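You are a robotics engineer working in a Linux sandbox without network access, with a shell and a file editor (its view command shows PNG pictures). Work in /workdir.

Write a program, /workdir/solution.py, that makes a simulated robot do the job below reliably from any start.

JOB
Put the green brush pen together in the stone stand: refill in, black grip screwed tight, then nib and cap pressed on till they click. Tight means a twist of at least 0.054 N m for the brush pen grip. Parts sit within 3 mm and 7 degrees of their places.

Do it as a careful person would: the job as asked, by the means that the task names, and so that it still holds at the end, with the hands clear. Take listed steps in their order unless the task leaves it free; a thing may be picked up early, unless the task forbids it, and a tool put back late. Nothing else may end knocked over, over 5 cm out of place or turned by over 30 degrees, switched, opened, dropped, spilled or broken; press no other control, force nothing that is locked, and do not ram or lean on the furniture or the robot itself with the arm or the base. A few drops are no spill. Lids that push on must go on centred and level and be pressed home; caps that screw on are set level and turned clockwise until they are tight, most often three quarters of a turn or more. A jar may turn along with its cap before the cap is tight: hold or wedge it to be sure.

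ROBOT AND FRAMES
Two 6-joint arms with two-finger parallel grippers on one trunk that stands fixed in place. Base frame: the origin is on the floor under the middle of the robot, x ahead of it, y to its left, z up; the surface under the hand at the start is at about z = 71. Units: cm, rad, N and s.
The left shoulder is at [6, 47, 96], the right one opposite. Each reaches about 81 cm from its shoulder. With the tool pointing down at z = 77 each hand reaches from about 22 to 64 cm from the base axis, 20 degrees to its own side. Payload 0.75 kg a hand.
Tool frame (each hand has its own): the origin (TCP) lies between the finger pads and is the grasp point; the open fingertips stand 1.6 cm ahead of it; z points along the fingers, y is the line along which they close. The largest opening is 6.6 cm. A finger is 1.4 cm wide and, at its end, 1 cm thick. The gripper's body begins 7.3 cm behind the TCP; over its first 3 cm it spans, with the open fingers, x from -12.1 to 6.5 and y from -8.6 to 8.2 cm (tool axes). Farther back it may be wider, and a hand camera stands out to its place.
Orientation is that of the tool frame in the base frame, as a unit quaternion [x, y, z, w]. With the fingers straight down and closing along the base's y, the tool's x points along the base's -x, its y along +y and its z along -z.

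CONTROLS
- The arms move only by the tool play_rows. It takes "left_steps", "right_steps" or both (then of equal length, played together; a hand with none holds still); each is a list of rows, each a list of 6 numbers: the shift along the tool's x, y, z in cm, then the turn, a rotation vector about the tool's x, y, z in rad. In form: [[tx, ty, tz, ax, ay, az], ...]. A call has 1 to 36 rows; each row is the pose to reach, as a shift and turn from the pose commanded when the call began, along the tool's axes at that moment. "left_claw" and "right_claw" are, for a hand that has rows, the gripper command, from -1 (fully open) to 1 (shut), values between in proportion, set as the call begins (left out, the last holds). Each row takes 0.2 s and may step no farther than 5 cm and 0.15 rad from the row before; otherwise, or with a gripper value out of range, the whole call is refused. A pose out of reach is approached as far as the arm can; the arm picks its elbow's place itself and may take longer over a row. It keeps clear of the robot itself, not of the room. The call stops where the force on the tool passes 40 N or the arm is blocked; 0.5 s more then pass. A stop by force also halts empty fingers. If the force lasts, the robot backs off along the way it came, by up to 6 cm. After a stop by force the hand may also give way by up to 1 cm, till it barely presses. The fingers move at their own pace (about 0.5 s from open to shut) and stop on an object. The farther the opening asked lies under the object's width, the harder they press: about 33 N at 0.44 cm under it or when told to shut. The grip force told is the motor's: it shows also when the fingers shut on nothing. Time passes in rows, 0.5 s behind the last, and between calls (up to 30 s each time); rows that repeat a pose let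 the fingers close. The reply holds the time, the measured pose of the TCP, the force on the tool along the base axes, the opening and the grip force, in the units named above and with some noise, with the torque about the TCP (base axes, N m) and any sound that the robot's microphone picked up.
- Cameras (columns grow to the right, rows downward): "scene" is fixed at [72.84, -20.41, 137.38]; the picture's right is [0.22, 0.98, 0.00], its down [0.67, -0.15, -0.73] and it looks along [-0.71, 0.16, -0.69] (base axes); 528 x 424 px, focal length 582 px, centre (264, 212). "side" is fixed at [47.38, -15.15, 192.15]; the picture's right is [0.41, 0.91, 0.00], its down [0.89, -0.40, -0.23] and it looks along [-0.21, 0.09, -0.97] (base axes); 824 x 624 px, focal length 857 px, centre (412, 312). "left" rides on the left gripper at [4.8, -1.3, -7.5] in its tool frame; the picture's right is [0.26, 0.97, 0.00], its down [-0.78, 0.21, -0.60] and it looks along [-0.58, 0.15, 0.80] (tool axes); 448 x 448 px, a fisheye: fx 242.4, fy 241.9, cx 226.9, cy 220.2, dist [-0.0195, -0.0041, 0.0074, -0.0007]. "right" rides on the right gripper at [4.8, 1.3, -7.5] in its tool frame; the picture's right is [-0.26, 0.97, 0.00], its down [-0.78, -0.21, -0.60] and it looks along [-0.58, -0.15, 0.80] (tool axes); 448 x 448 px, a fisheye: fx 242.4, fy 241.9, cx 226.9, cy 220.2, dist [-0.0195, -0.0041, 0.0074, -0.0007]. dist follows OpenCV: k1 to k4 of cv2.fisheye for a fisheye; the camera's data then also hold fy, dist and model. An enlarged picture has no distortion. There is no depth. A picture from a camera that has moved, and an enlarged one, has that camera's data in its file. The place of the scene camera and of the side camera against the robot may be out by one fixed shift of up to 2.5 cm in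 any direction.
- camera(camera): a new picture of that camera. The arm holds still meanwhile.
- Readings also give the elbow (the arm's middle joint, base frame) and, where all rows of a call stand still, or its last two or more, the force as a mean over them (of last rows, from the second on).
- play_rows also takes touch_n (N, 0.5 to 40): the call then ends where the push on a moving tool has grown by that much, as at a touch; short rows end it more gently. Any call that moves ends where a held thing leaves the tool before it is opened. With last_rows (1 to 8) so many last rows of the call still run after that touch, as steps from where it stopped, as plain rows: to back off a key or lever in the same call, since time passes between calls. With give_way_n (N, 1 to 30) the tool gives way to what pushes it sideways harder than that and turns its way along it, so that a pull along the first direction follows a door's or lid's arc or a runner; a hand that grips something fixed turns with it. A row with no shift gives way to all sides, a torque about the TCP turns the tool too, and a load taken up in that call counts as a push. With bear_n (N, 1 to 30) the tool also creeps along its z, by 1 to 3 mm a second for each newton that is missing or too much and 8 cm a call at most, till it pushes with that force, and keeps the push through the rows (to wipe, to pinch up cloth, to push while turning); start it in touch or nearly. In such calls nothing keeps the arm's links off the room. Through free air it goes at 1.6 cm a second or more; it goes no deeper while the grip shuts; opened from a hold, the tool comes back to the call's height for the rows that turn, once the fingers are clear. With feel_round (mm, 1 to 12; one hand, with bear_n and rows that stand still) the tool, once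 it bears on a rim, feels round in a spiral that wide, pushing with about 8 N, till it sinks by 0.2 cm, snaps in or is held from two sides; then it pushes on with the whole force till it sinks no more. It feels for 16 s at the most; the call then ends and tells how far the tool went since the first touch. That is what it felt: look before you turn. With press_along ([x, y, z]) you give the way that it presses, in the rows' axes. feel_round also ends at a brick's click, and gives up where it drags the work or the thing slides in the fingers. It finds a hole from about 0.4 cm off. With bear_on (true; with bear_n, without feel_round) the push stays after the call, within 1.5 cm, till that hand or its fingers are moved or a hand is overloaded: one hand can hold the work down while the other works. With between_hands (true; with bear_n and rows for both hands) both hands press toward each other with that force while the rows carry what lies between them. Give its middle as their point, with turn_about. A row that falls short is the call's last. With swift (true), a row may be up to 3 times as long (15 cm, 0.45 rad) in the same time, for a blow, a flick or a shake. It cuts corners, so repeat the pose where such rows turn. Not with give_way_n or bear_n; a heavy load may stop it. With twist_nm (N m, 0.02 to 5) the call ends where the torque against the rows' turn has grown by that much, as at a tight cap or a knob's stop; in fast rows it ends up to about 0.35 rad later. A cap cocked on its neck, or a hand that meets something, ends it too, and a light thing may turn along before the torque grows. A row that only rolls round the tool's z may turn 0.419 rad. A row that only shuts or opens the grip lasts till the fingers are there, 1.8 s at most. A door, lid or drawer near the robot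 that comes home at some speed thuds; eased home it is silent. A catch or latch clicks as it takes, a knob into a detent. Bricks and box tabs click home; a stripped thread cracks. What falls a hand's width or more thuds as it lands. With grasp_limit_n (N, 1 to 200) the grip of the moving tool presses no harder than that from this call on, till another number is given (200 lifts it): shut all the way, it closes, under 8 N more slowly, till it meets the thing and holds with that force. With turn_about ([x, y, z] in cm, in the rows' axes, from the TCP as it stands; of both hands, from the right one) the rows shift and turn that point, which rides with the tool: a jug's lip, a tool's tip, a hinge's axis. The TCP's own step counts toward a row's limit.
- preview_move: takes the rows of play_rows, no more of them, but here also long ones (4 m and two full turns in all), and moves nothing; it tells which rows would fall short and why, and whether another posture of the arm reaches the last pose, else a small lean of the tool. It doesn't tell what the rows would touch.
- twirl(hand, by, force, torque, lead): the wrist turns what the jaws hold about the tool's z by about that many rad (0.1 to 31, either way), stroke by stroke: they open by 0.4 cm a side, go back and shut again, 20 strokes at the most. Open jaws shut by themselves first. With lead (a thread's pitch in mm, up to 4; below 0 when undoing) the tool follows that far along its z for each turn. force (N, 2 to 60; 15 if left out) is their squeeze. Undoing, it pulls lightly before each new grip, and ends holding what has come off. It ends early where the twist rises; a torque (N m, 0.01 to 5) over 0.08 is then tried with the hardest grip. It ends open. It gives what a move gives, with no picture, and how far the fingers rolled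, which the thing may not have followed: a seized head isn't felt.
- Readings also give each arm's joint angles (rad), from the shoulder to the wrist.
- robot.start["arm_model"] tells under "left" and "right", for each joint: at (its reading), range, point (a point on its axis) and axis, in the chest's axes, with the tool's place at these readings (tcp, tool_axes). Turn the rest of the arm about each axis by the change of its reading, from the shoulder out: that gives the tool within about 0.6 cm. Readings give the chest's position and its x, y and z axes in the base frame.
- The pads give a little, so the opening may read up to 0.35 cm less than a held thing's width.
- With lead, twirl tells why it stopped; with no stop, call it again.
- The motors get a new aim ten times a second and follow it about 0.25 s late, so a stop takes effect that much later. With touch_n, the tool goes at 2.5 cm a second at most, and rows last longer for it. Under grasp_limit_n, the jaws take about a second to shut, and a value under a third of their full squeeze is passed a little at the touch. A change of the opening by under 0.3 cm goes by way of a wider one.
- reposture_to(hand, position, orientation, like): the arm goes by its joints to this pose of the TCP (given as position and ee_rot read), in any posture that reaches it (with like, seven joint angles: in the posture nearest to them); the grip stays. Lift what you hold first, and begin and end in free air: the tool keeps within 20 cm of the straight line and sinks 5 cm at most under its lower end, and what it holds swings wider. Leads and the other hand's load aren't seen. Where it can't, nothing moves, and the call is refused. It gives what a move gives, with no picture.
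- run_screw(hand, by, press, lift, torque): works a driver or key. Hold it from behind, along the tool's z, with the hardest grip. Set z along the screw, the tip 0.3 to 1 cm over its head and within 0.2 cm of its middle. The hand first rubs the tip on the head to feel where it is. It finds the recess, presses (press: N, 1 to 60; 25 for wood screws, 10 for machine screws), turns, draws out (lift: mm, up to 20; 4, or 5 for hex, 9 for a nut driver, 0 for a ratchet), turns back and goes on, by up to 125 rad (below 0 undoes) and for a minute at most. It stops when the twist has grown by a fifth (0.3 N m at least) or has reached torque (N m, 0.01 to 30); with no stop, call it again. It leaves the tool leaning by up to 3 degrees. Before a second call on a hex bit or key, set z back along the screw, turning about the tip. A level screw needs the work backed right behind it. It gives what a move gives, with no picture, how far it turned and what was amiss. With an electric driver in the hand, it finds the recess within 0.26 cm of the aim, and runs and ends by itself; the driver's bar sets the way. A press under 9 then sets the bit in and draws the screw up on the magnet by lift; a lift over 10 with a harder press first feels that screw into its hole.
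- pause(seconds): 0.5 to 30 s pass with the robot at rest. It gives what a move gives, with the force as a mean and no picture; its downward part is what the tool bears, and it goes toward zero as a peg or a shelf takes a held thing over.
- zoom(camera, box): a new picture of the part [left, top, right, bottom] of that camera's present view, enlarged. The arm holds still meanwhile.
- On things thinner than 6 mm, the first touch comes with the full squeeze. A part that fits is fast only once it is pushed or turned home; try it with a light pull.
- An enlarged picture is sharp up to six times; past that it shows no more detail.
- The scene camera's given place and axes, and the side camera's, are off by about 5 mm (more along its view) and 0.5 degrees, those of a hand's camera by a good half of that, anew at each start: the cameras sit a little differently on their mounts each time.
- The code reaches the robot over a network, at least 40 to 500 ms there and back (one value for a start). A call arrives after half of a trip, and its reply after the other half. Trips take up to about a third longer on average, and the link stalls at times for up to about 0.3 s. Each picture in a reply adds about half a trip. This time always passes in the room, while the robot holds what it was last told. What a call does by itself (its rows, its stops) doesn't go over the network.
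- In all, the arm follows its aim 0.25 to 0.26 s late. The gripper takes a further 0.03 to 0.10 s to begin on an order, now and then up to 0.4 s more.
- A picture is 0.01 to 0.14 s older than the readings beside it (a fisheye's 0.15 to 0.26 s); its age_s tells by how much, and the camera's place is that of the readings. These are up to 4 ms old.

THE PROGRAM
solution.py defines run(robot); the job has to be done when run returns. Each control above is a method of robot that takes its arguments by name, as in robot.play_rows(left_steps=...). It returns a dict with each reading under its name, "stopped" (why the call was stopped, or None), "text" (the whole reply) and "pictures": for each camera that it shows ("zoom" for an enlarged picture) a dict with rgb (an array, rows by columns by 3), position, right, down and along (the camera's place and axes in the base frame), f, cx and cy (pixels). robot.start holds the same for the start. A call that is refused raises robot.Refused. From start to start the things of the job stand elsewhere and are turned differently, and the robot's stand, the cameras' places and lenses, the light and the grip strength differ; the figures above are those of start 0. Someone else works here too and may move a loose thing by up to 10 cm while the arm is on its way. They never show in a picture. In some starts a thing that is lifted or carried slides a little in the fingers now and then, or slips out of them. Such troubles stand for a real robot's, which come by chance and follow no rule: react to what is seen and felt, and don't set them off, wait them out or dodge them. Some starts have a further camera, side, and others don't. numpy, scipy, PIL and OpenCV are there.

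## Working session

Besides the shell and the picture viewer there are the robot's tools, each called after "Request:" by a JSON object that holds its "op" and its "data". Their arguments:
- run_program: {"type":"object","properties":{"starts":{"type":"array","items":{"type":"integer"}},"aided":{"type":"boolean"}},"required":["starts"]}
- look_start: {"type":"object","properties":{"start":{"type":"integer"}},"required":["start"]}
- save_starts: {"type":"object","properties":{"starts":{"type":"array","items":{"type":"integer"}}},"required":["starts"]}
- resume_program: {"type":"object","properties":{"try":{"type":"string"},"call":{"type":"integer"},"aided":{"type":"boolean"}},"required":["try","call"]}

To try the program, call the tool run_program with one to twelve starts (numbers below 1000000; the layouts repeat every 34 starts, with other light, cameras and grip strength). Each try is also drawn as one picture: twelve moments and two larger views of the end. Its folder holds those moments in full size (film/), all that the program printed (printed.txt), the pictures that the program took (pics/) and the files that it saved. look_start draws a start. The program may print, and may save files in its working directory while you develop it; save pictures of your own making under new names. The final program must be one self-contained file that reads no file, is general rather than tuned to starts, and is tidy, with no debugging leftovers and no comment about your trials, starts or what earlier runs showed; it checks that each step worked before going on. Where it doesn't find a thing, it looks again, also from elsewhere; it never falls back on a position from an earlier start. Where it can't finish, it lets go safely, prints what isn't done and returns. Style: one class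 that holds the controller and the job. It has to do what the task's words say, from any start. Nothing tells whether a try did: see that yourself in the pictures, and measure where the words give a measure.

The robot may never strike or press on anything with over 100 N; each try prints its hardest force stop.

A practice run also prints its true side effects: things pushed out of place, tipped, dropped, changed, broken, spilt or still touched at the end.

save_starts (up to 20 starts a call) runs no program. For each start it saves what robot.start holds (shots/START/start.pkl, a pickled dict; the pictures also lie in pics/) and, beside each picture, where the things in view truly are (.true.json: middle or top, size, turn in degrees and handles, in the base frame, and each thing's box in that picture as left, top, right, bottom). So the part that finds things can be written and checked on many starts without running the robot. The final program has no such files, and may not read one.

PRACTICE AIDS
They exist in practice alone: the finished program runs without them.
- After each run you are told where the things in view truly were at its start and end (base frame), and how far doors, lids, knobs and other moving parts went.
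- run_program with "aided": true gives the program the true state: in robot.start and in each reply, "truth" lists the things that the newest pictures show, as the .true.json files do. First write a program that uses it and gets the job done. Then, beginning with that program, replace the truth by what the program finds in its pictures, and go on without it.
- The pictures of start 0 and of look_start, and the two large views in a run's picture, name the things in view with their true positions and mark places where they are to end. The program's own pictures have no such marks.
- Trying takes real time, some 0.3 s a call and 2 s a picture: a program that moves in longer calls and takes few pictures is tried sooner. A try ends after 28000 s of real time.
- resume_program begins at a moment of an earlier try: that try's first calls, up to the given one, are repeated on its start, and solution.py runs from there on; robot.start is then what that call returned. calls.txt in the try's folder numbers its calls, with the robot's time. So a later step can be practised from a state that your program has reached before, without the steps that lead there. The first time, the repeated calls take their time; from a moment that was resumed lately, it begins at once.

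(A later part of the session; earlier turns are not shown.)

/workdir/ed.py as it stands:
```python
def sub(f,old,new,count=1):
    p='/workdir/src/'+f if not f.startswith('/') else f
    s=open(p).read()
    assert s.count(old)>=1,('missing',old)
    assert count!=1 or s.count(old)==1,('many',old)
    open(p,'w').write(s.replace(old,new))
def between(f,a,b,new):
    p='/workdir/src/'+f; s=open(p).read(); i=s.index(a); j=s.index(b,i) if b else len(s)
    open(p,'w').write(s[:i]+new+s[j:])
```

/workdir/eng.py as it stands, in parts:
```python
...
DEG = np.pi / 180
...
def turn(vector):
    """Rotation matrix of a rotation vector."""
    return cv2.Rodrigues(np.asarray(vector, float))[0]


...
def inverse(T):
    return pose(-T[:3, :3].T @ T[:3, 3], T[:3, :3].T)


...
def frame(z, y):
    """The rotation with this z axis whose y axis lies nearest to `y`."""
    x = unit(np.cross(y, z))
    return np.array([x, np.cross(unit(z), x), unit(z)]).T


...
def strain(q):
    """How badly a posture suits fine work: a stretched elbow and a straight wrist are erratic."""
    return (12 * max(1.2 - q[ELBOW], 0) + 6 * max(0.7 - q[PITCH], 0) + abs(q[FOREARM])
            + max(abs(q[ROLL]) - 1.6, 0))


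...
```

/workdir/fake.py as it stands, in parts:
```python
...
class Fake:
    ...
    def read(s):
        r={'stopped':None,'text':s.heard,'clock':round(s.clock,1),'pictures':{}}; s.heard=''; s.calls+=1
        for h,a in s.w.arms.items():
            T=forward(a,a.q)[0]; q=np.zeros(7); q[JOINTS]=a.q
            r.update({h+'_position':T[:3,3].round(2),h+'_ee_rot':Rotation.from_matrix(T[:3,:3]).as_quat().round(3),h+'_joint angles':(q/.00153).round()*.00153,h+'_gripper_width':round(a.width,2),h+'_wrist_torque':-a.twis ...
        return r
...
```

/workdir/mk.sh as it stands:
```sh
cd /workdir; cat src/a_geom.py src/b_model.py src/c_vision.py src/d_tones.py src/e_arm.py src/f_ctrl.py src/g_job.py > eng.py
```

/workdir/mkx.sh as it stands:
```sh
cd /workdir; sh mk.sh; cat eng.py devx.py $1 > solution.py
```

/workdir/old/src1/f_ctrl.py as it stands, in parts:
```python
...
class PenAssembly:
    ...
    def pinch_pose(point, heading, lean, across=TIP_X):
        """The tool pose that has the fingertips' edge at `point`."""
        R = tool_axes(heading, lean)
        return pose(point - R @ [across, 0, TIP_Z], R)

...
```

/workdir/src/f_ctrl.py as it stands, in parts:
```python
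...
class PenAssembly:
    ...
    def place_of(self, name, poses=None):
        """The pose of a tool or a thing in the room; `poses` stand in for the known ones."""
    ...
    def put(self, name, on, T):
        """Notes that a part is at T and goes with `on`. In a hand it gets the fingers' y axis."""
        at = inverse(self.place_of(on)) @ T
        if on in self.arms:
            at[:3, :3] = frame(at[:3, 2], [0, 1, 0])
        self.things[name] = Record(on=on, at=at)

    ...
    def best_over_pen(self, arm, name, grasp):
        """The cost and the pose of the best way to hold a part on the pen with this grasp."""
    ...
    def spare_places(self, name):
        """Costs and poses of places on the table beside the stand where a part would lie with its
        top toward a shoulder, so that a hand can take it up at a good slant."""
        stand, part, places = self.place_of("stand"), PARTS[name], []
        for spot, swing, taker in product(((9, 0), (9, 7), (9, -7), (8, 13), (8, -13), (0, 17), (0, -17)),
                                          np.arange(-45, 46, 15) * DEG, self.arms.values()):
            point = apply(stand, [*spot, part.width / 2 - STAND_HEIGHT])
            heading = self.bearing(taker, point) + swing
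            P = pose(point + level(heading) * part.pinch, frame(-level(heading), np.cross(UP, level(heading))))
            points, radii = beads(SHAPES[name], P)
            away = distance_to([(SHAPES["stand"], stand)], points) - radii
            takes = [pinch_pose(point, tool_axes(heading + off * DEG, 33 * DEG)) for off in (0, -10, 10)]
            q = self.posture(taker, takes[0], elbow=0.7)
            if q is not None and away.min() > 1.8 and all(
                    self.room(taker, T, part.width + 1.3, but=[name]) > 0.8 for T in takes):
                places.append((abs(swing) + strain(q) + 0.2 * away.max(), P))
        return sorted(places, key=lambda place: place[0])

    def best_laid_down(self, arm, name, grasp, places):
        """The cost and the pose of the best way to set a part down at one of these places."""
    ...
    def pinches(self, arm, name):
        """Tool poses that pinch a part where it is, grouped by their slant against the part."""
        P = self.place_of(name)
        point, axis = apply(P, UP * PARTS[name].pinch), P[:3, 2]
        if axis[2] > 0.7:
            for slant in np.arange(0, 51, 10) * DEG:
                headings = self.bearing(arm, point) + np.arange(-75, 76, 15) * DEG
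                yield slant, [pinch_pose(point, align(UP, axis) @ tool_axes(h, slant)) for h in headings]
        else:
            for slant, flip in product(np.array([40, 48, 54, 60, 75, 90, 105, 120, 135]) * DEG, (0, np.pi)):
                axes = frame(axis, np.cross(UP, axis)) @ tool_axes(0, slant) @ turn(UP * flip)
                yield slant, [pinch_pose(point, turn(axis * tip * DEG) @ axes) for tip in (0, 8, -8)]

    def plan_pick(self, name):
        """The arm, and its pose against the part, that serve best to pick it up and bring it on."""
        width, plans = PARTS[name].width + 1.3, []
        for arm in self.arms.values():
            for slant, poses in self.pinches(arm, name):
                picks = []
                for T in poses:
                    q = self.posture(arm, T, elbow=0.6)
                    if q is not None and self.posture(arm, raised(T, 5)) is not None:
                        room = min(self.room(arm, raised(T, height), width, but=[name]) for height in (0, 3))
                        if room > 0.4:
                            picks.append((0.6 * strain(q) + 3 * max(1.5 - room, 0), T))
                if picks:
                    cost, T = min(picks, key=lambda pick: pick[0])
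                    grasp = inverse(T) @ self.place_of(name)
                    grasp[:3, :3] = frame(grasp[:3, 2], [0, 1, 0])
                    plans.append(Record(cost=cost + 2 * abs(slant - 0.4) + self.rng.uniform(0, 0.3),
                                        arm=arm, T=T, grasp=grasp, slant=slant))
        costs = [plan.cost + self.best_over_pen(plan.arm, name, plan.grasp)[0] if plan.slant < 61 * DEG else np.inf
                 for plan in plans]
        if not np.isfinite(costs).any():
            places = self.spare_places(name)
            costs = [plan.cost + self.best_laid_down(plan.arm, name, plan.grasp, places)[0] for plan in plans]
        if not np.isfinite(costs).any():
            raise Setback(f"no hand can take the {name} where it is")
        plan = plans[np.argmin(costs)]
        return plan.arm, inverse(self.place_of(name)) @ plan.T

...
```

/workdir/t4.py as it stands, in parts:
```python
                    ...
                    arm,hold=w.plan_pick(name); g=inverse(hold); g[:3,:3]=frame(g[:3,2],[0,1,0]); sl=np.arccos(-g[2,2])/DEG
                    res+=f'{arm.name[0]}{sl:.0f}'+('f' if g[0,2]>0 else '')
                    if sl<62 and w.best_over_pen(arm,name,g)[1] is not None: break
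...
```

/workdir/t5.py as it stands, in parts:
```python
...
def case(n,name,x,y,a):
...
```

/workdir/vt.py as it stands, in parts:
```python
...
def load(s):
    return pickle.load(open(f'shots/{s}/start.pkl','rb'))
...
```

```bash
cd /workdir; cat > /tmp/e2.py <<'EOF'
from ed import *
sub('f_ctrl.py','''                yield slant, [pinch_pose(point, turn(axis * tip * DEG) @ axes) for tip in (0, 8, -8)]''','''                yield slant, [pinch_pose(point, turn(axis * tip * DEG) @ axes) for tip in (0, 8, -8, 18, -18, 28, -28)]''')
sub('f_ctrl.py','''picks.append((0.6 * strain(q) + 3 * max(1.5 - room, 0), T))''','''picks.append((0.6 * strain(q) + 3 * max(1.5 - room, 0) + 8 * T[2, 1] ** 2, T))''')
EOF
PYTHONPATH=. python /tmp/e2.py; sh mk.sh; grep -n "least" src/*.py; (for n in 11 10; do python t4.py 1 $n > /tmp/t4_$n.txt 2>&1 & done; wait; for n in 3 7; do python t4.py 1 $n > /tmp/t4_$n.txt 2>&1 & done; wait); for n in 11 10 3 7; do cat /tmp/t4_$n.txt; done
```

```text
src/a_geom.py:66:    """The least rotation that takes direction a to direction b."""
src/e_arm.py:119:    """The least room between an open hand at T and a hand at any of these poses."""
src/f_ctrl.py:353:    def inspect(self, name, views, spread, *others, least=0.48, **loose):
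src/f_ctrl.py:355:        Gives the share of its edges that are seen, or 0 if that is under `least`."""
src/f_ctrl.py:365:        if result.good and part > least and count > 10:
src/f_ctrl.py:507:        def clear(path, least):
src/f_ctrl.py:509:                room(forward(arm, q, arm.errors)[0]) > least and self.board_room(arm, q) > 1 for q in path)
src/g_job.py:90:            if not self.inspect(name, [self.shoot(arm)], resting, least=0.33):
11 refill[6] l60 X(12,-5,170) r75>r40f X(3,-10,162)  | grip[12] r40 l60f l75f>l40f l60f  | nib[10] X(7,-1,25) l90f>l40f l105>l48f X(11,-1,110)  | cap[16] l90>l60f l120>l48f l48f r60f 
10 refill[4] X(10,13,58) X(12,-5,170) X(10,-3,-140) r60f  | grip[8] r60f r40 r40f r75>r40f  | nib[8] r90>r40f X(6,10,-122) r40 X(7,7,59)  | cap[12] X(10,5,-44) l48 r90>r54f r90f>r54f 
3 refill[5] l90f>l54 r60f l60f X(3,-10,162)  | grip[9] r40 r90f>r40f r90f>r40f l90f>l60f  | nib[9] X(10,5,-44) l40 l90>l54 X(10,-6,86)  | cap[13] l90>l60f X(7,12,-28) X(11,4,98) r90>r40f 
7 refill[4] l60 X(12,-5,170) X(10,-3,-140) r54f  | grip[10] l40f r60f r40 l105f>l54f  | nib[8] l105>l48f l105f>l48f X(10,5,-44) l40  | cap[15] l60f X(11,-1,110) r75f>r60f r120>r60f 
```

View /workdir/start0/pics/000_side.png

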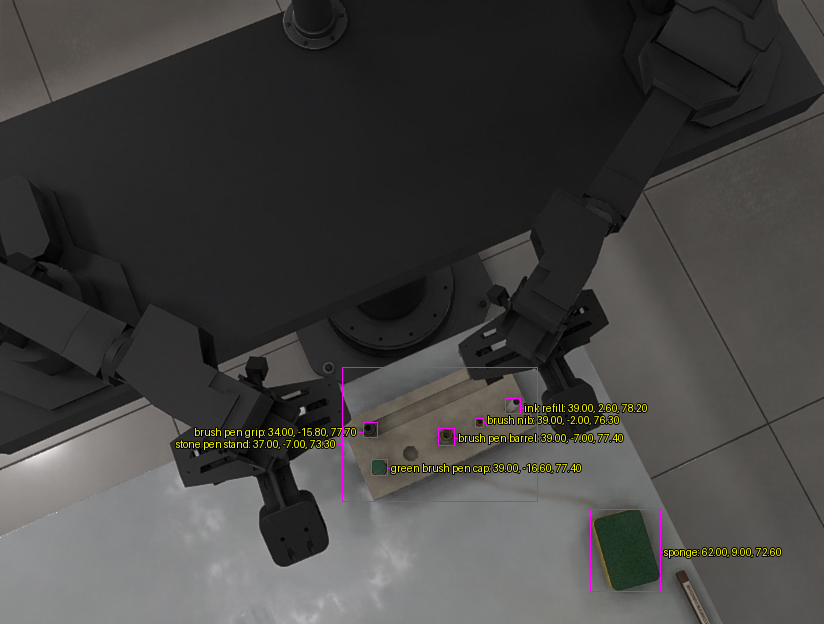

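```bash
cd /workdir; cat > /tmp/m.py <<'EOF'
import pickle,json,numpy as np,cv2,glob
ims=[]
for n in (2,4,8,17,1,5,6,0,11,15,10,3,7,14,13,9):
    st=pickle.load(open(f'shots/{n}/start.pkl','rb')); p=st['pictures']['scene']
    f=glob.glob(f'shots/{n}/pics/*scene*.true.json')[0]; t=json.load(open(f))
    if n==2: print(json.dumps(t)[:600])
    L=t if isinstance(t,list) else t.get('things',t)
    b=[x for x in L if 'barrel' in x['name']][0]; c=np.array(b.get('middle') or b.get('top'))
    im=np.ascontiguousarray(p['rgb'][...,::-1]); im=np.clip(im*(110/im.mean()),0,255).astype('uint8')
    for s in ((9, 0), (9, 7), (9, -7), (8, 13), (8, -13), (0, 17), (0, -17)):
        v=np.array([c[0]+s[0],c[1]+s[1],71])-p['position']; z=v@p['along']
        cv2.circle(im,(int(p['cx']+p['f']*(v@p['right'])/z),int(p['cy']+p['f']*(v@p['down'])/z)),5,(0,0,255),2)
    cv2.putText(im,str(n),(5,30),0,1,(0,255,255),2); ims.append(cv2.resize(im,(400,320)))
cv2.imwrite('v/t.png',np.vstack([np.hstack(ims[i:i+4]) for i in range(0,16,4)]))
EOF
python /tmp/m.py
```

```text
{"time_s": 0.0, "things": [{"name": "ink refill", "centre": [34.0, 2.6, 78.2], "size": [1.0, 1.0, 10.0], "yaw": -90.0, "tilt": 0, "foot_top_z": [73.2, 83.2], "box": [227, 233, 233, 264]}, {"name": "brush pen grip", "centre": [28.9, -11.2, 77.7], "size": [1.7, 1.7, 4.5], "yaw": 91.0, "tilt": 5, "foot_top_z": [75.4, 80.0], "box": [264, 280, 273, 301]}, {"name": "brush nib", "centre": [34.0, -2.0, 76.3], "size": [1.0, 1.0, 4.5], "yaw": -90.0, "tilt": 0, "foot_top_z": [74.1, 78.6], "box": [244, 259, 249, 271]}, {"name": "green brush pen cap", "centre": [34.0, -16.6, 77.4], "size": [1.8, 1.8, 5.6],Traceback (most recent call last):
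  File "/tmp/m.py", line 11, in <module>
    v=np.array([c[0]+s[0],c[1]+s[1],71])-p['position']; z=v@p['along']
                ~^^^
IndexError: too many indices for array: array is 0-dimensional, but 1 were indexed
```

```bash
cd /workdir; sed -i "s/b.get('middle') or b.get('top')/b['centre']/" /tmp/m.py; python /tmp/m.py >/dev/null
```

```text
(no output)
```

View /workdir/v/t.png

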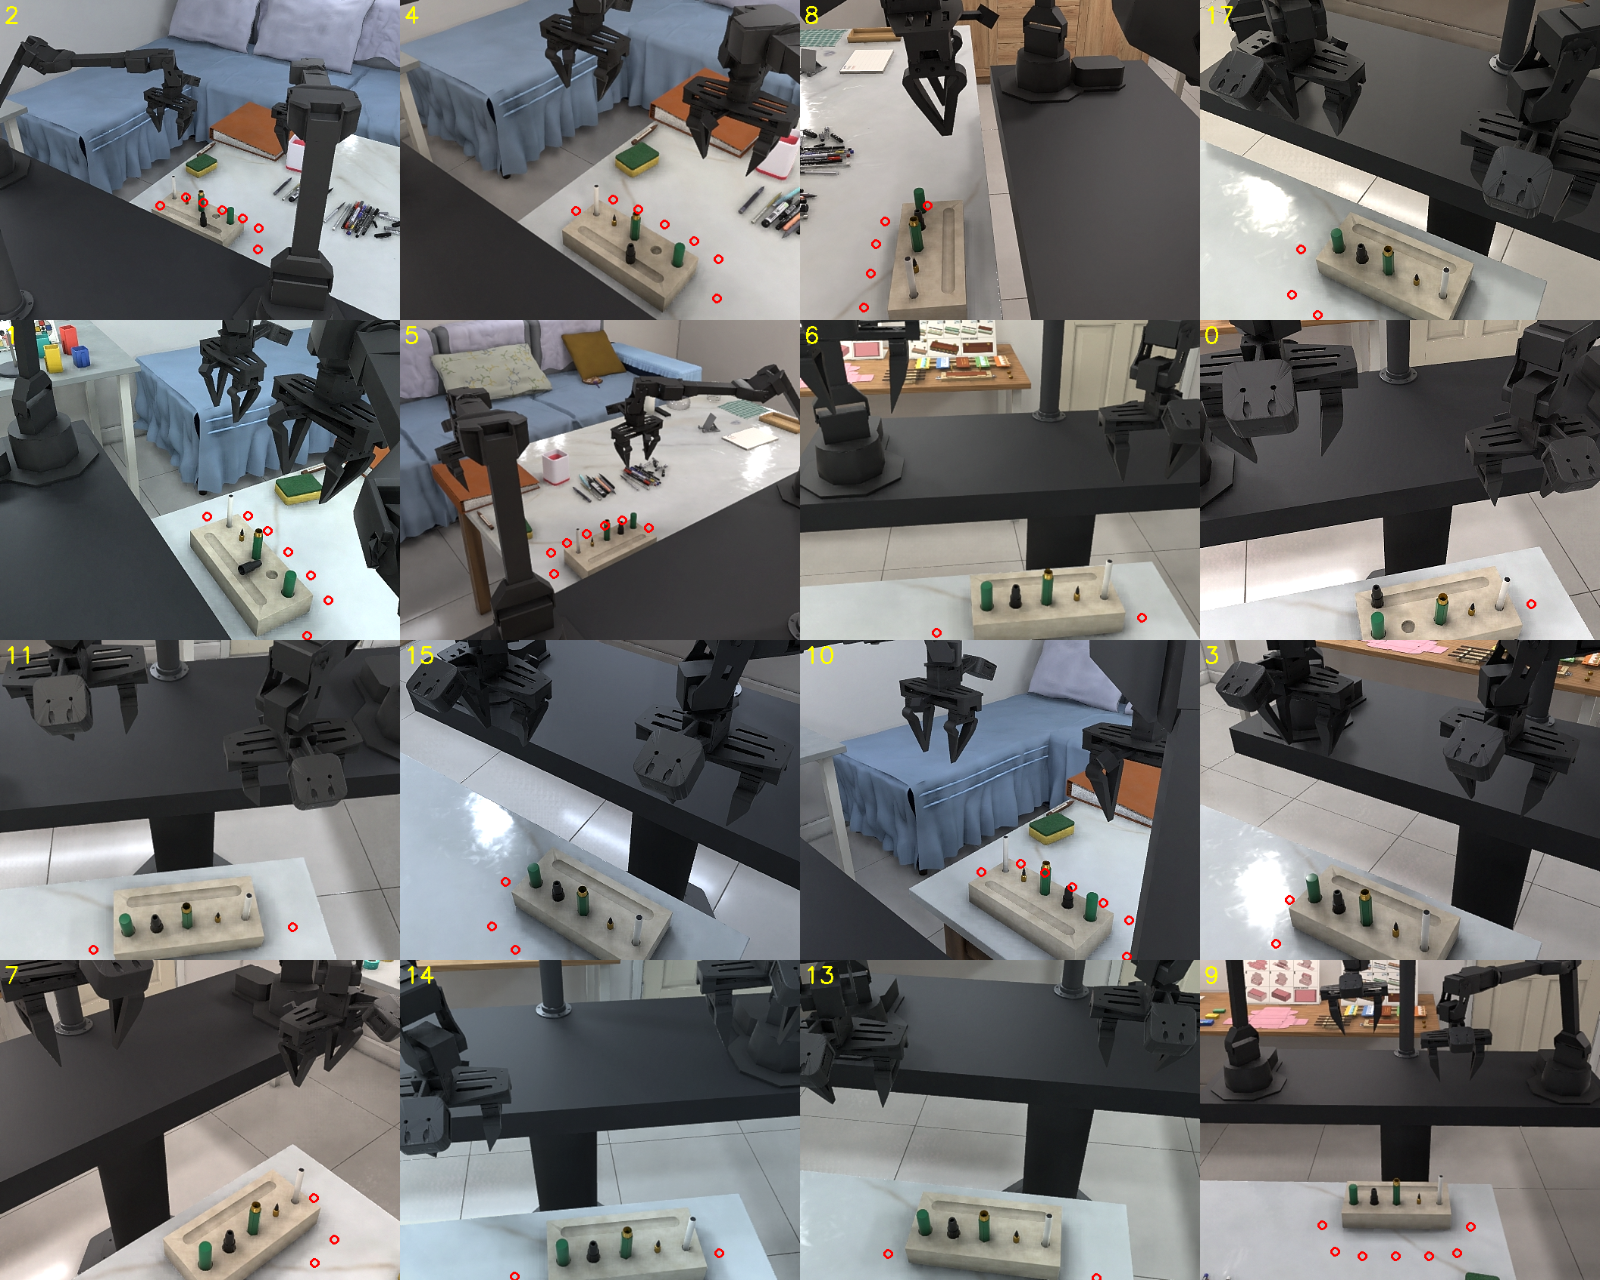

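```bash
cd /workdir; cat > /tmp/e3.py <<'EOF'
from ed import *
sub('f_ctrl.py','''        for spot, swing, taker in product(((9, 0), (9, 7), (9, -7), (8, 13), (8, -13), (0, 17), (0, -17)),
                                          np.arange(-45, 46, 15) * DEG, self.arms.values()):''','''        spots = (9, 0), (9, 7), (9, -7), (8, 13), (8, -13), (0, 17), (0, -17), (2, -20)
        for spot, swing, taker in product(spots, np.arange(-45, 46, 15) * DEG, self.arms.values()):''')
EOF
PYTHONPATH=. python /tmp/e3.py; sh mk.sh; cat > /tmp/t6.py <<'EOF'
from t5 import *
def go(n,name,x,y,a):
    w=case(n,name,x,y,a); sp=w.spare_places(name); res=''; t=time.time()
    try:
        for hop in range(3):
            arm,hold=w.plan_pick(name); g=inverse(hold); g[:3,:3]=frame(g[:3,2],[0,1,0]); sl=np.arccos(-g[2,2])/DEG
            res+=f'{arm.name[0]}{sl:.0f}'+('f' if g[0,2]>0 else '')+'t%.0f'%(np.arcsin((w.place_of(name)@hold)[2,1])/DEG)
            if sl<62 and w.best_over_pen(arm,name,g)[1] is not None: break
            T=w.best_laid_down(arm,name,g,sp)[1]; w.put(name,'stand',T@g); res+='>'
    except Setback: res+='X'
    print(n,name,x,y,a,len(sp),res,'%.0fs'%(time.time()-t))
go(11,'refill',12,-5,170); go(11,'refill',10,-3,-140); go(11,'nib',9,3,8); go(11,'grip',-1,-10,29)
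for a in range(0,360,45): go(7,'grip',1.5,-4.3,a)
for a in range(0,360,45): go(3,'nib',-2.3,5.2,a)
EOF
PYTHONPATH=. python /tmp/t6.py; grep -n -i "setback\|DROP" runs/025_start1741/dbg.txt | head -5; grep -n -i "setback\|DROP" runs/025_start1907/dbg.txt | head -5
```

```text
75:Setback in putting the refill in: the refill is not clearly seen in the fingers
89:Setback in putting the refill in: the refill is not clearly seen in the fingers
176:97 ## DROP grip ('grip', 'low') [ 0.08 -5.07  2.54]
177:Setback in screwing the grip tight: the grip slipped out of the fingers
204:Setback in screwing the grip tight: no hand can take the grip where it is
315:202 ## DROP nib ('nib', 'top') [ 0.06 -0.15 12.1 ]
317:Setback in pressing the nib on: the nib slipped out of the fingers
342:Setback in pressing the nib on: no hand can take the nib where it is
354:Setback in pressing the nib on: no hand can take the nib where it is
372:Setback in pressing the nib on: no hand can take the nib where it isTraceback (most recent call last):
  File "/tmp/t6.py", line 1, in <module>
    from t5 import *
  File "/workdir/t5.py", line 1, in <module>
    from t4 import *
  File "/workdir/t4.py", line 2, in <module>
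    from fake import *
  File "/workdir/fake.py", line 4, in <module>
    exec(open('/workdir/eng.py').read()+open('/workdir/devx.py').read())
    ~~~~^^^^^^^^^^^^^^^^^^^^^^^^^^^^^^^^^^^^^^^^^^^^^^^^^^^^^^^^^^^^^^^^
  File "<string>", line 10, in <module>
ModuleNotFoundError: No module named 'cv2'
```

```bash
cd /workdir; cp /tmp/t6.py t6.py; python t6.py
```

```text
11 refill 12 -5 170 6 X 11s
11 refill 10 -3 -140 6 r75t-28>r40ft-0 19s
11 nib 9 3 8 12 l90t-28>l40ft-0 19s
11 grip -1 -10 29 14 r60ft-0 5s
7 grip 1.5 -4.3 0 12 X 10s
7 grip 1.5 -4.3 45 12 r105t-8>r40ft-0 19s
7 grip 1.5 -4.3 90 12 r90ft8>r40ft-0 20s
7 grip 1.5 -4.3 135 12 r75ft0>r40ft-0 19s
7 grip 1.5 -4.3 180 12 r105ft18>r40ft-0 20s
7 grip 1.5 -4.3 225 12 r60ft28 9s
7 grip 1.5 -4.3 270 12 r60ft8 9s
7 grip 1.5 -4.3 315 12 X 9s
3 nib -2.3 5.2 0 11 l90t-18>l48ft-0 20s
3 nib -2.3 5.2 45 11 l54t-18 7s
3 nib -2.3 5.2 90 11 l40t0 9s
3 nib -2.3 5.2 135 11 l60ft0 9s
3 nib -2.3 5.2 180 11 r40ft-0 10s
3 nib -2.3 5.2 225 11 r60ft-18 8s
3 nib -2.3 5.2 270 11 r90ft-18>r40ft-0 22s
3 nib -2.3 5.2 315 11 r105ft-18>r40ft-0 24s
```

```bash
cd /workdir; sh mkx.sh xt.py; python -c "import ast;ast.parse(open('solution.py').read())"
```

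```text
(no output)
```

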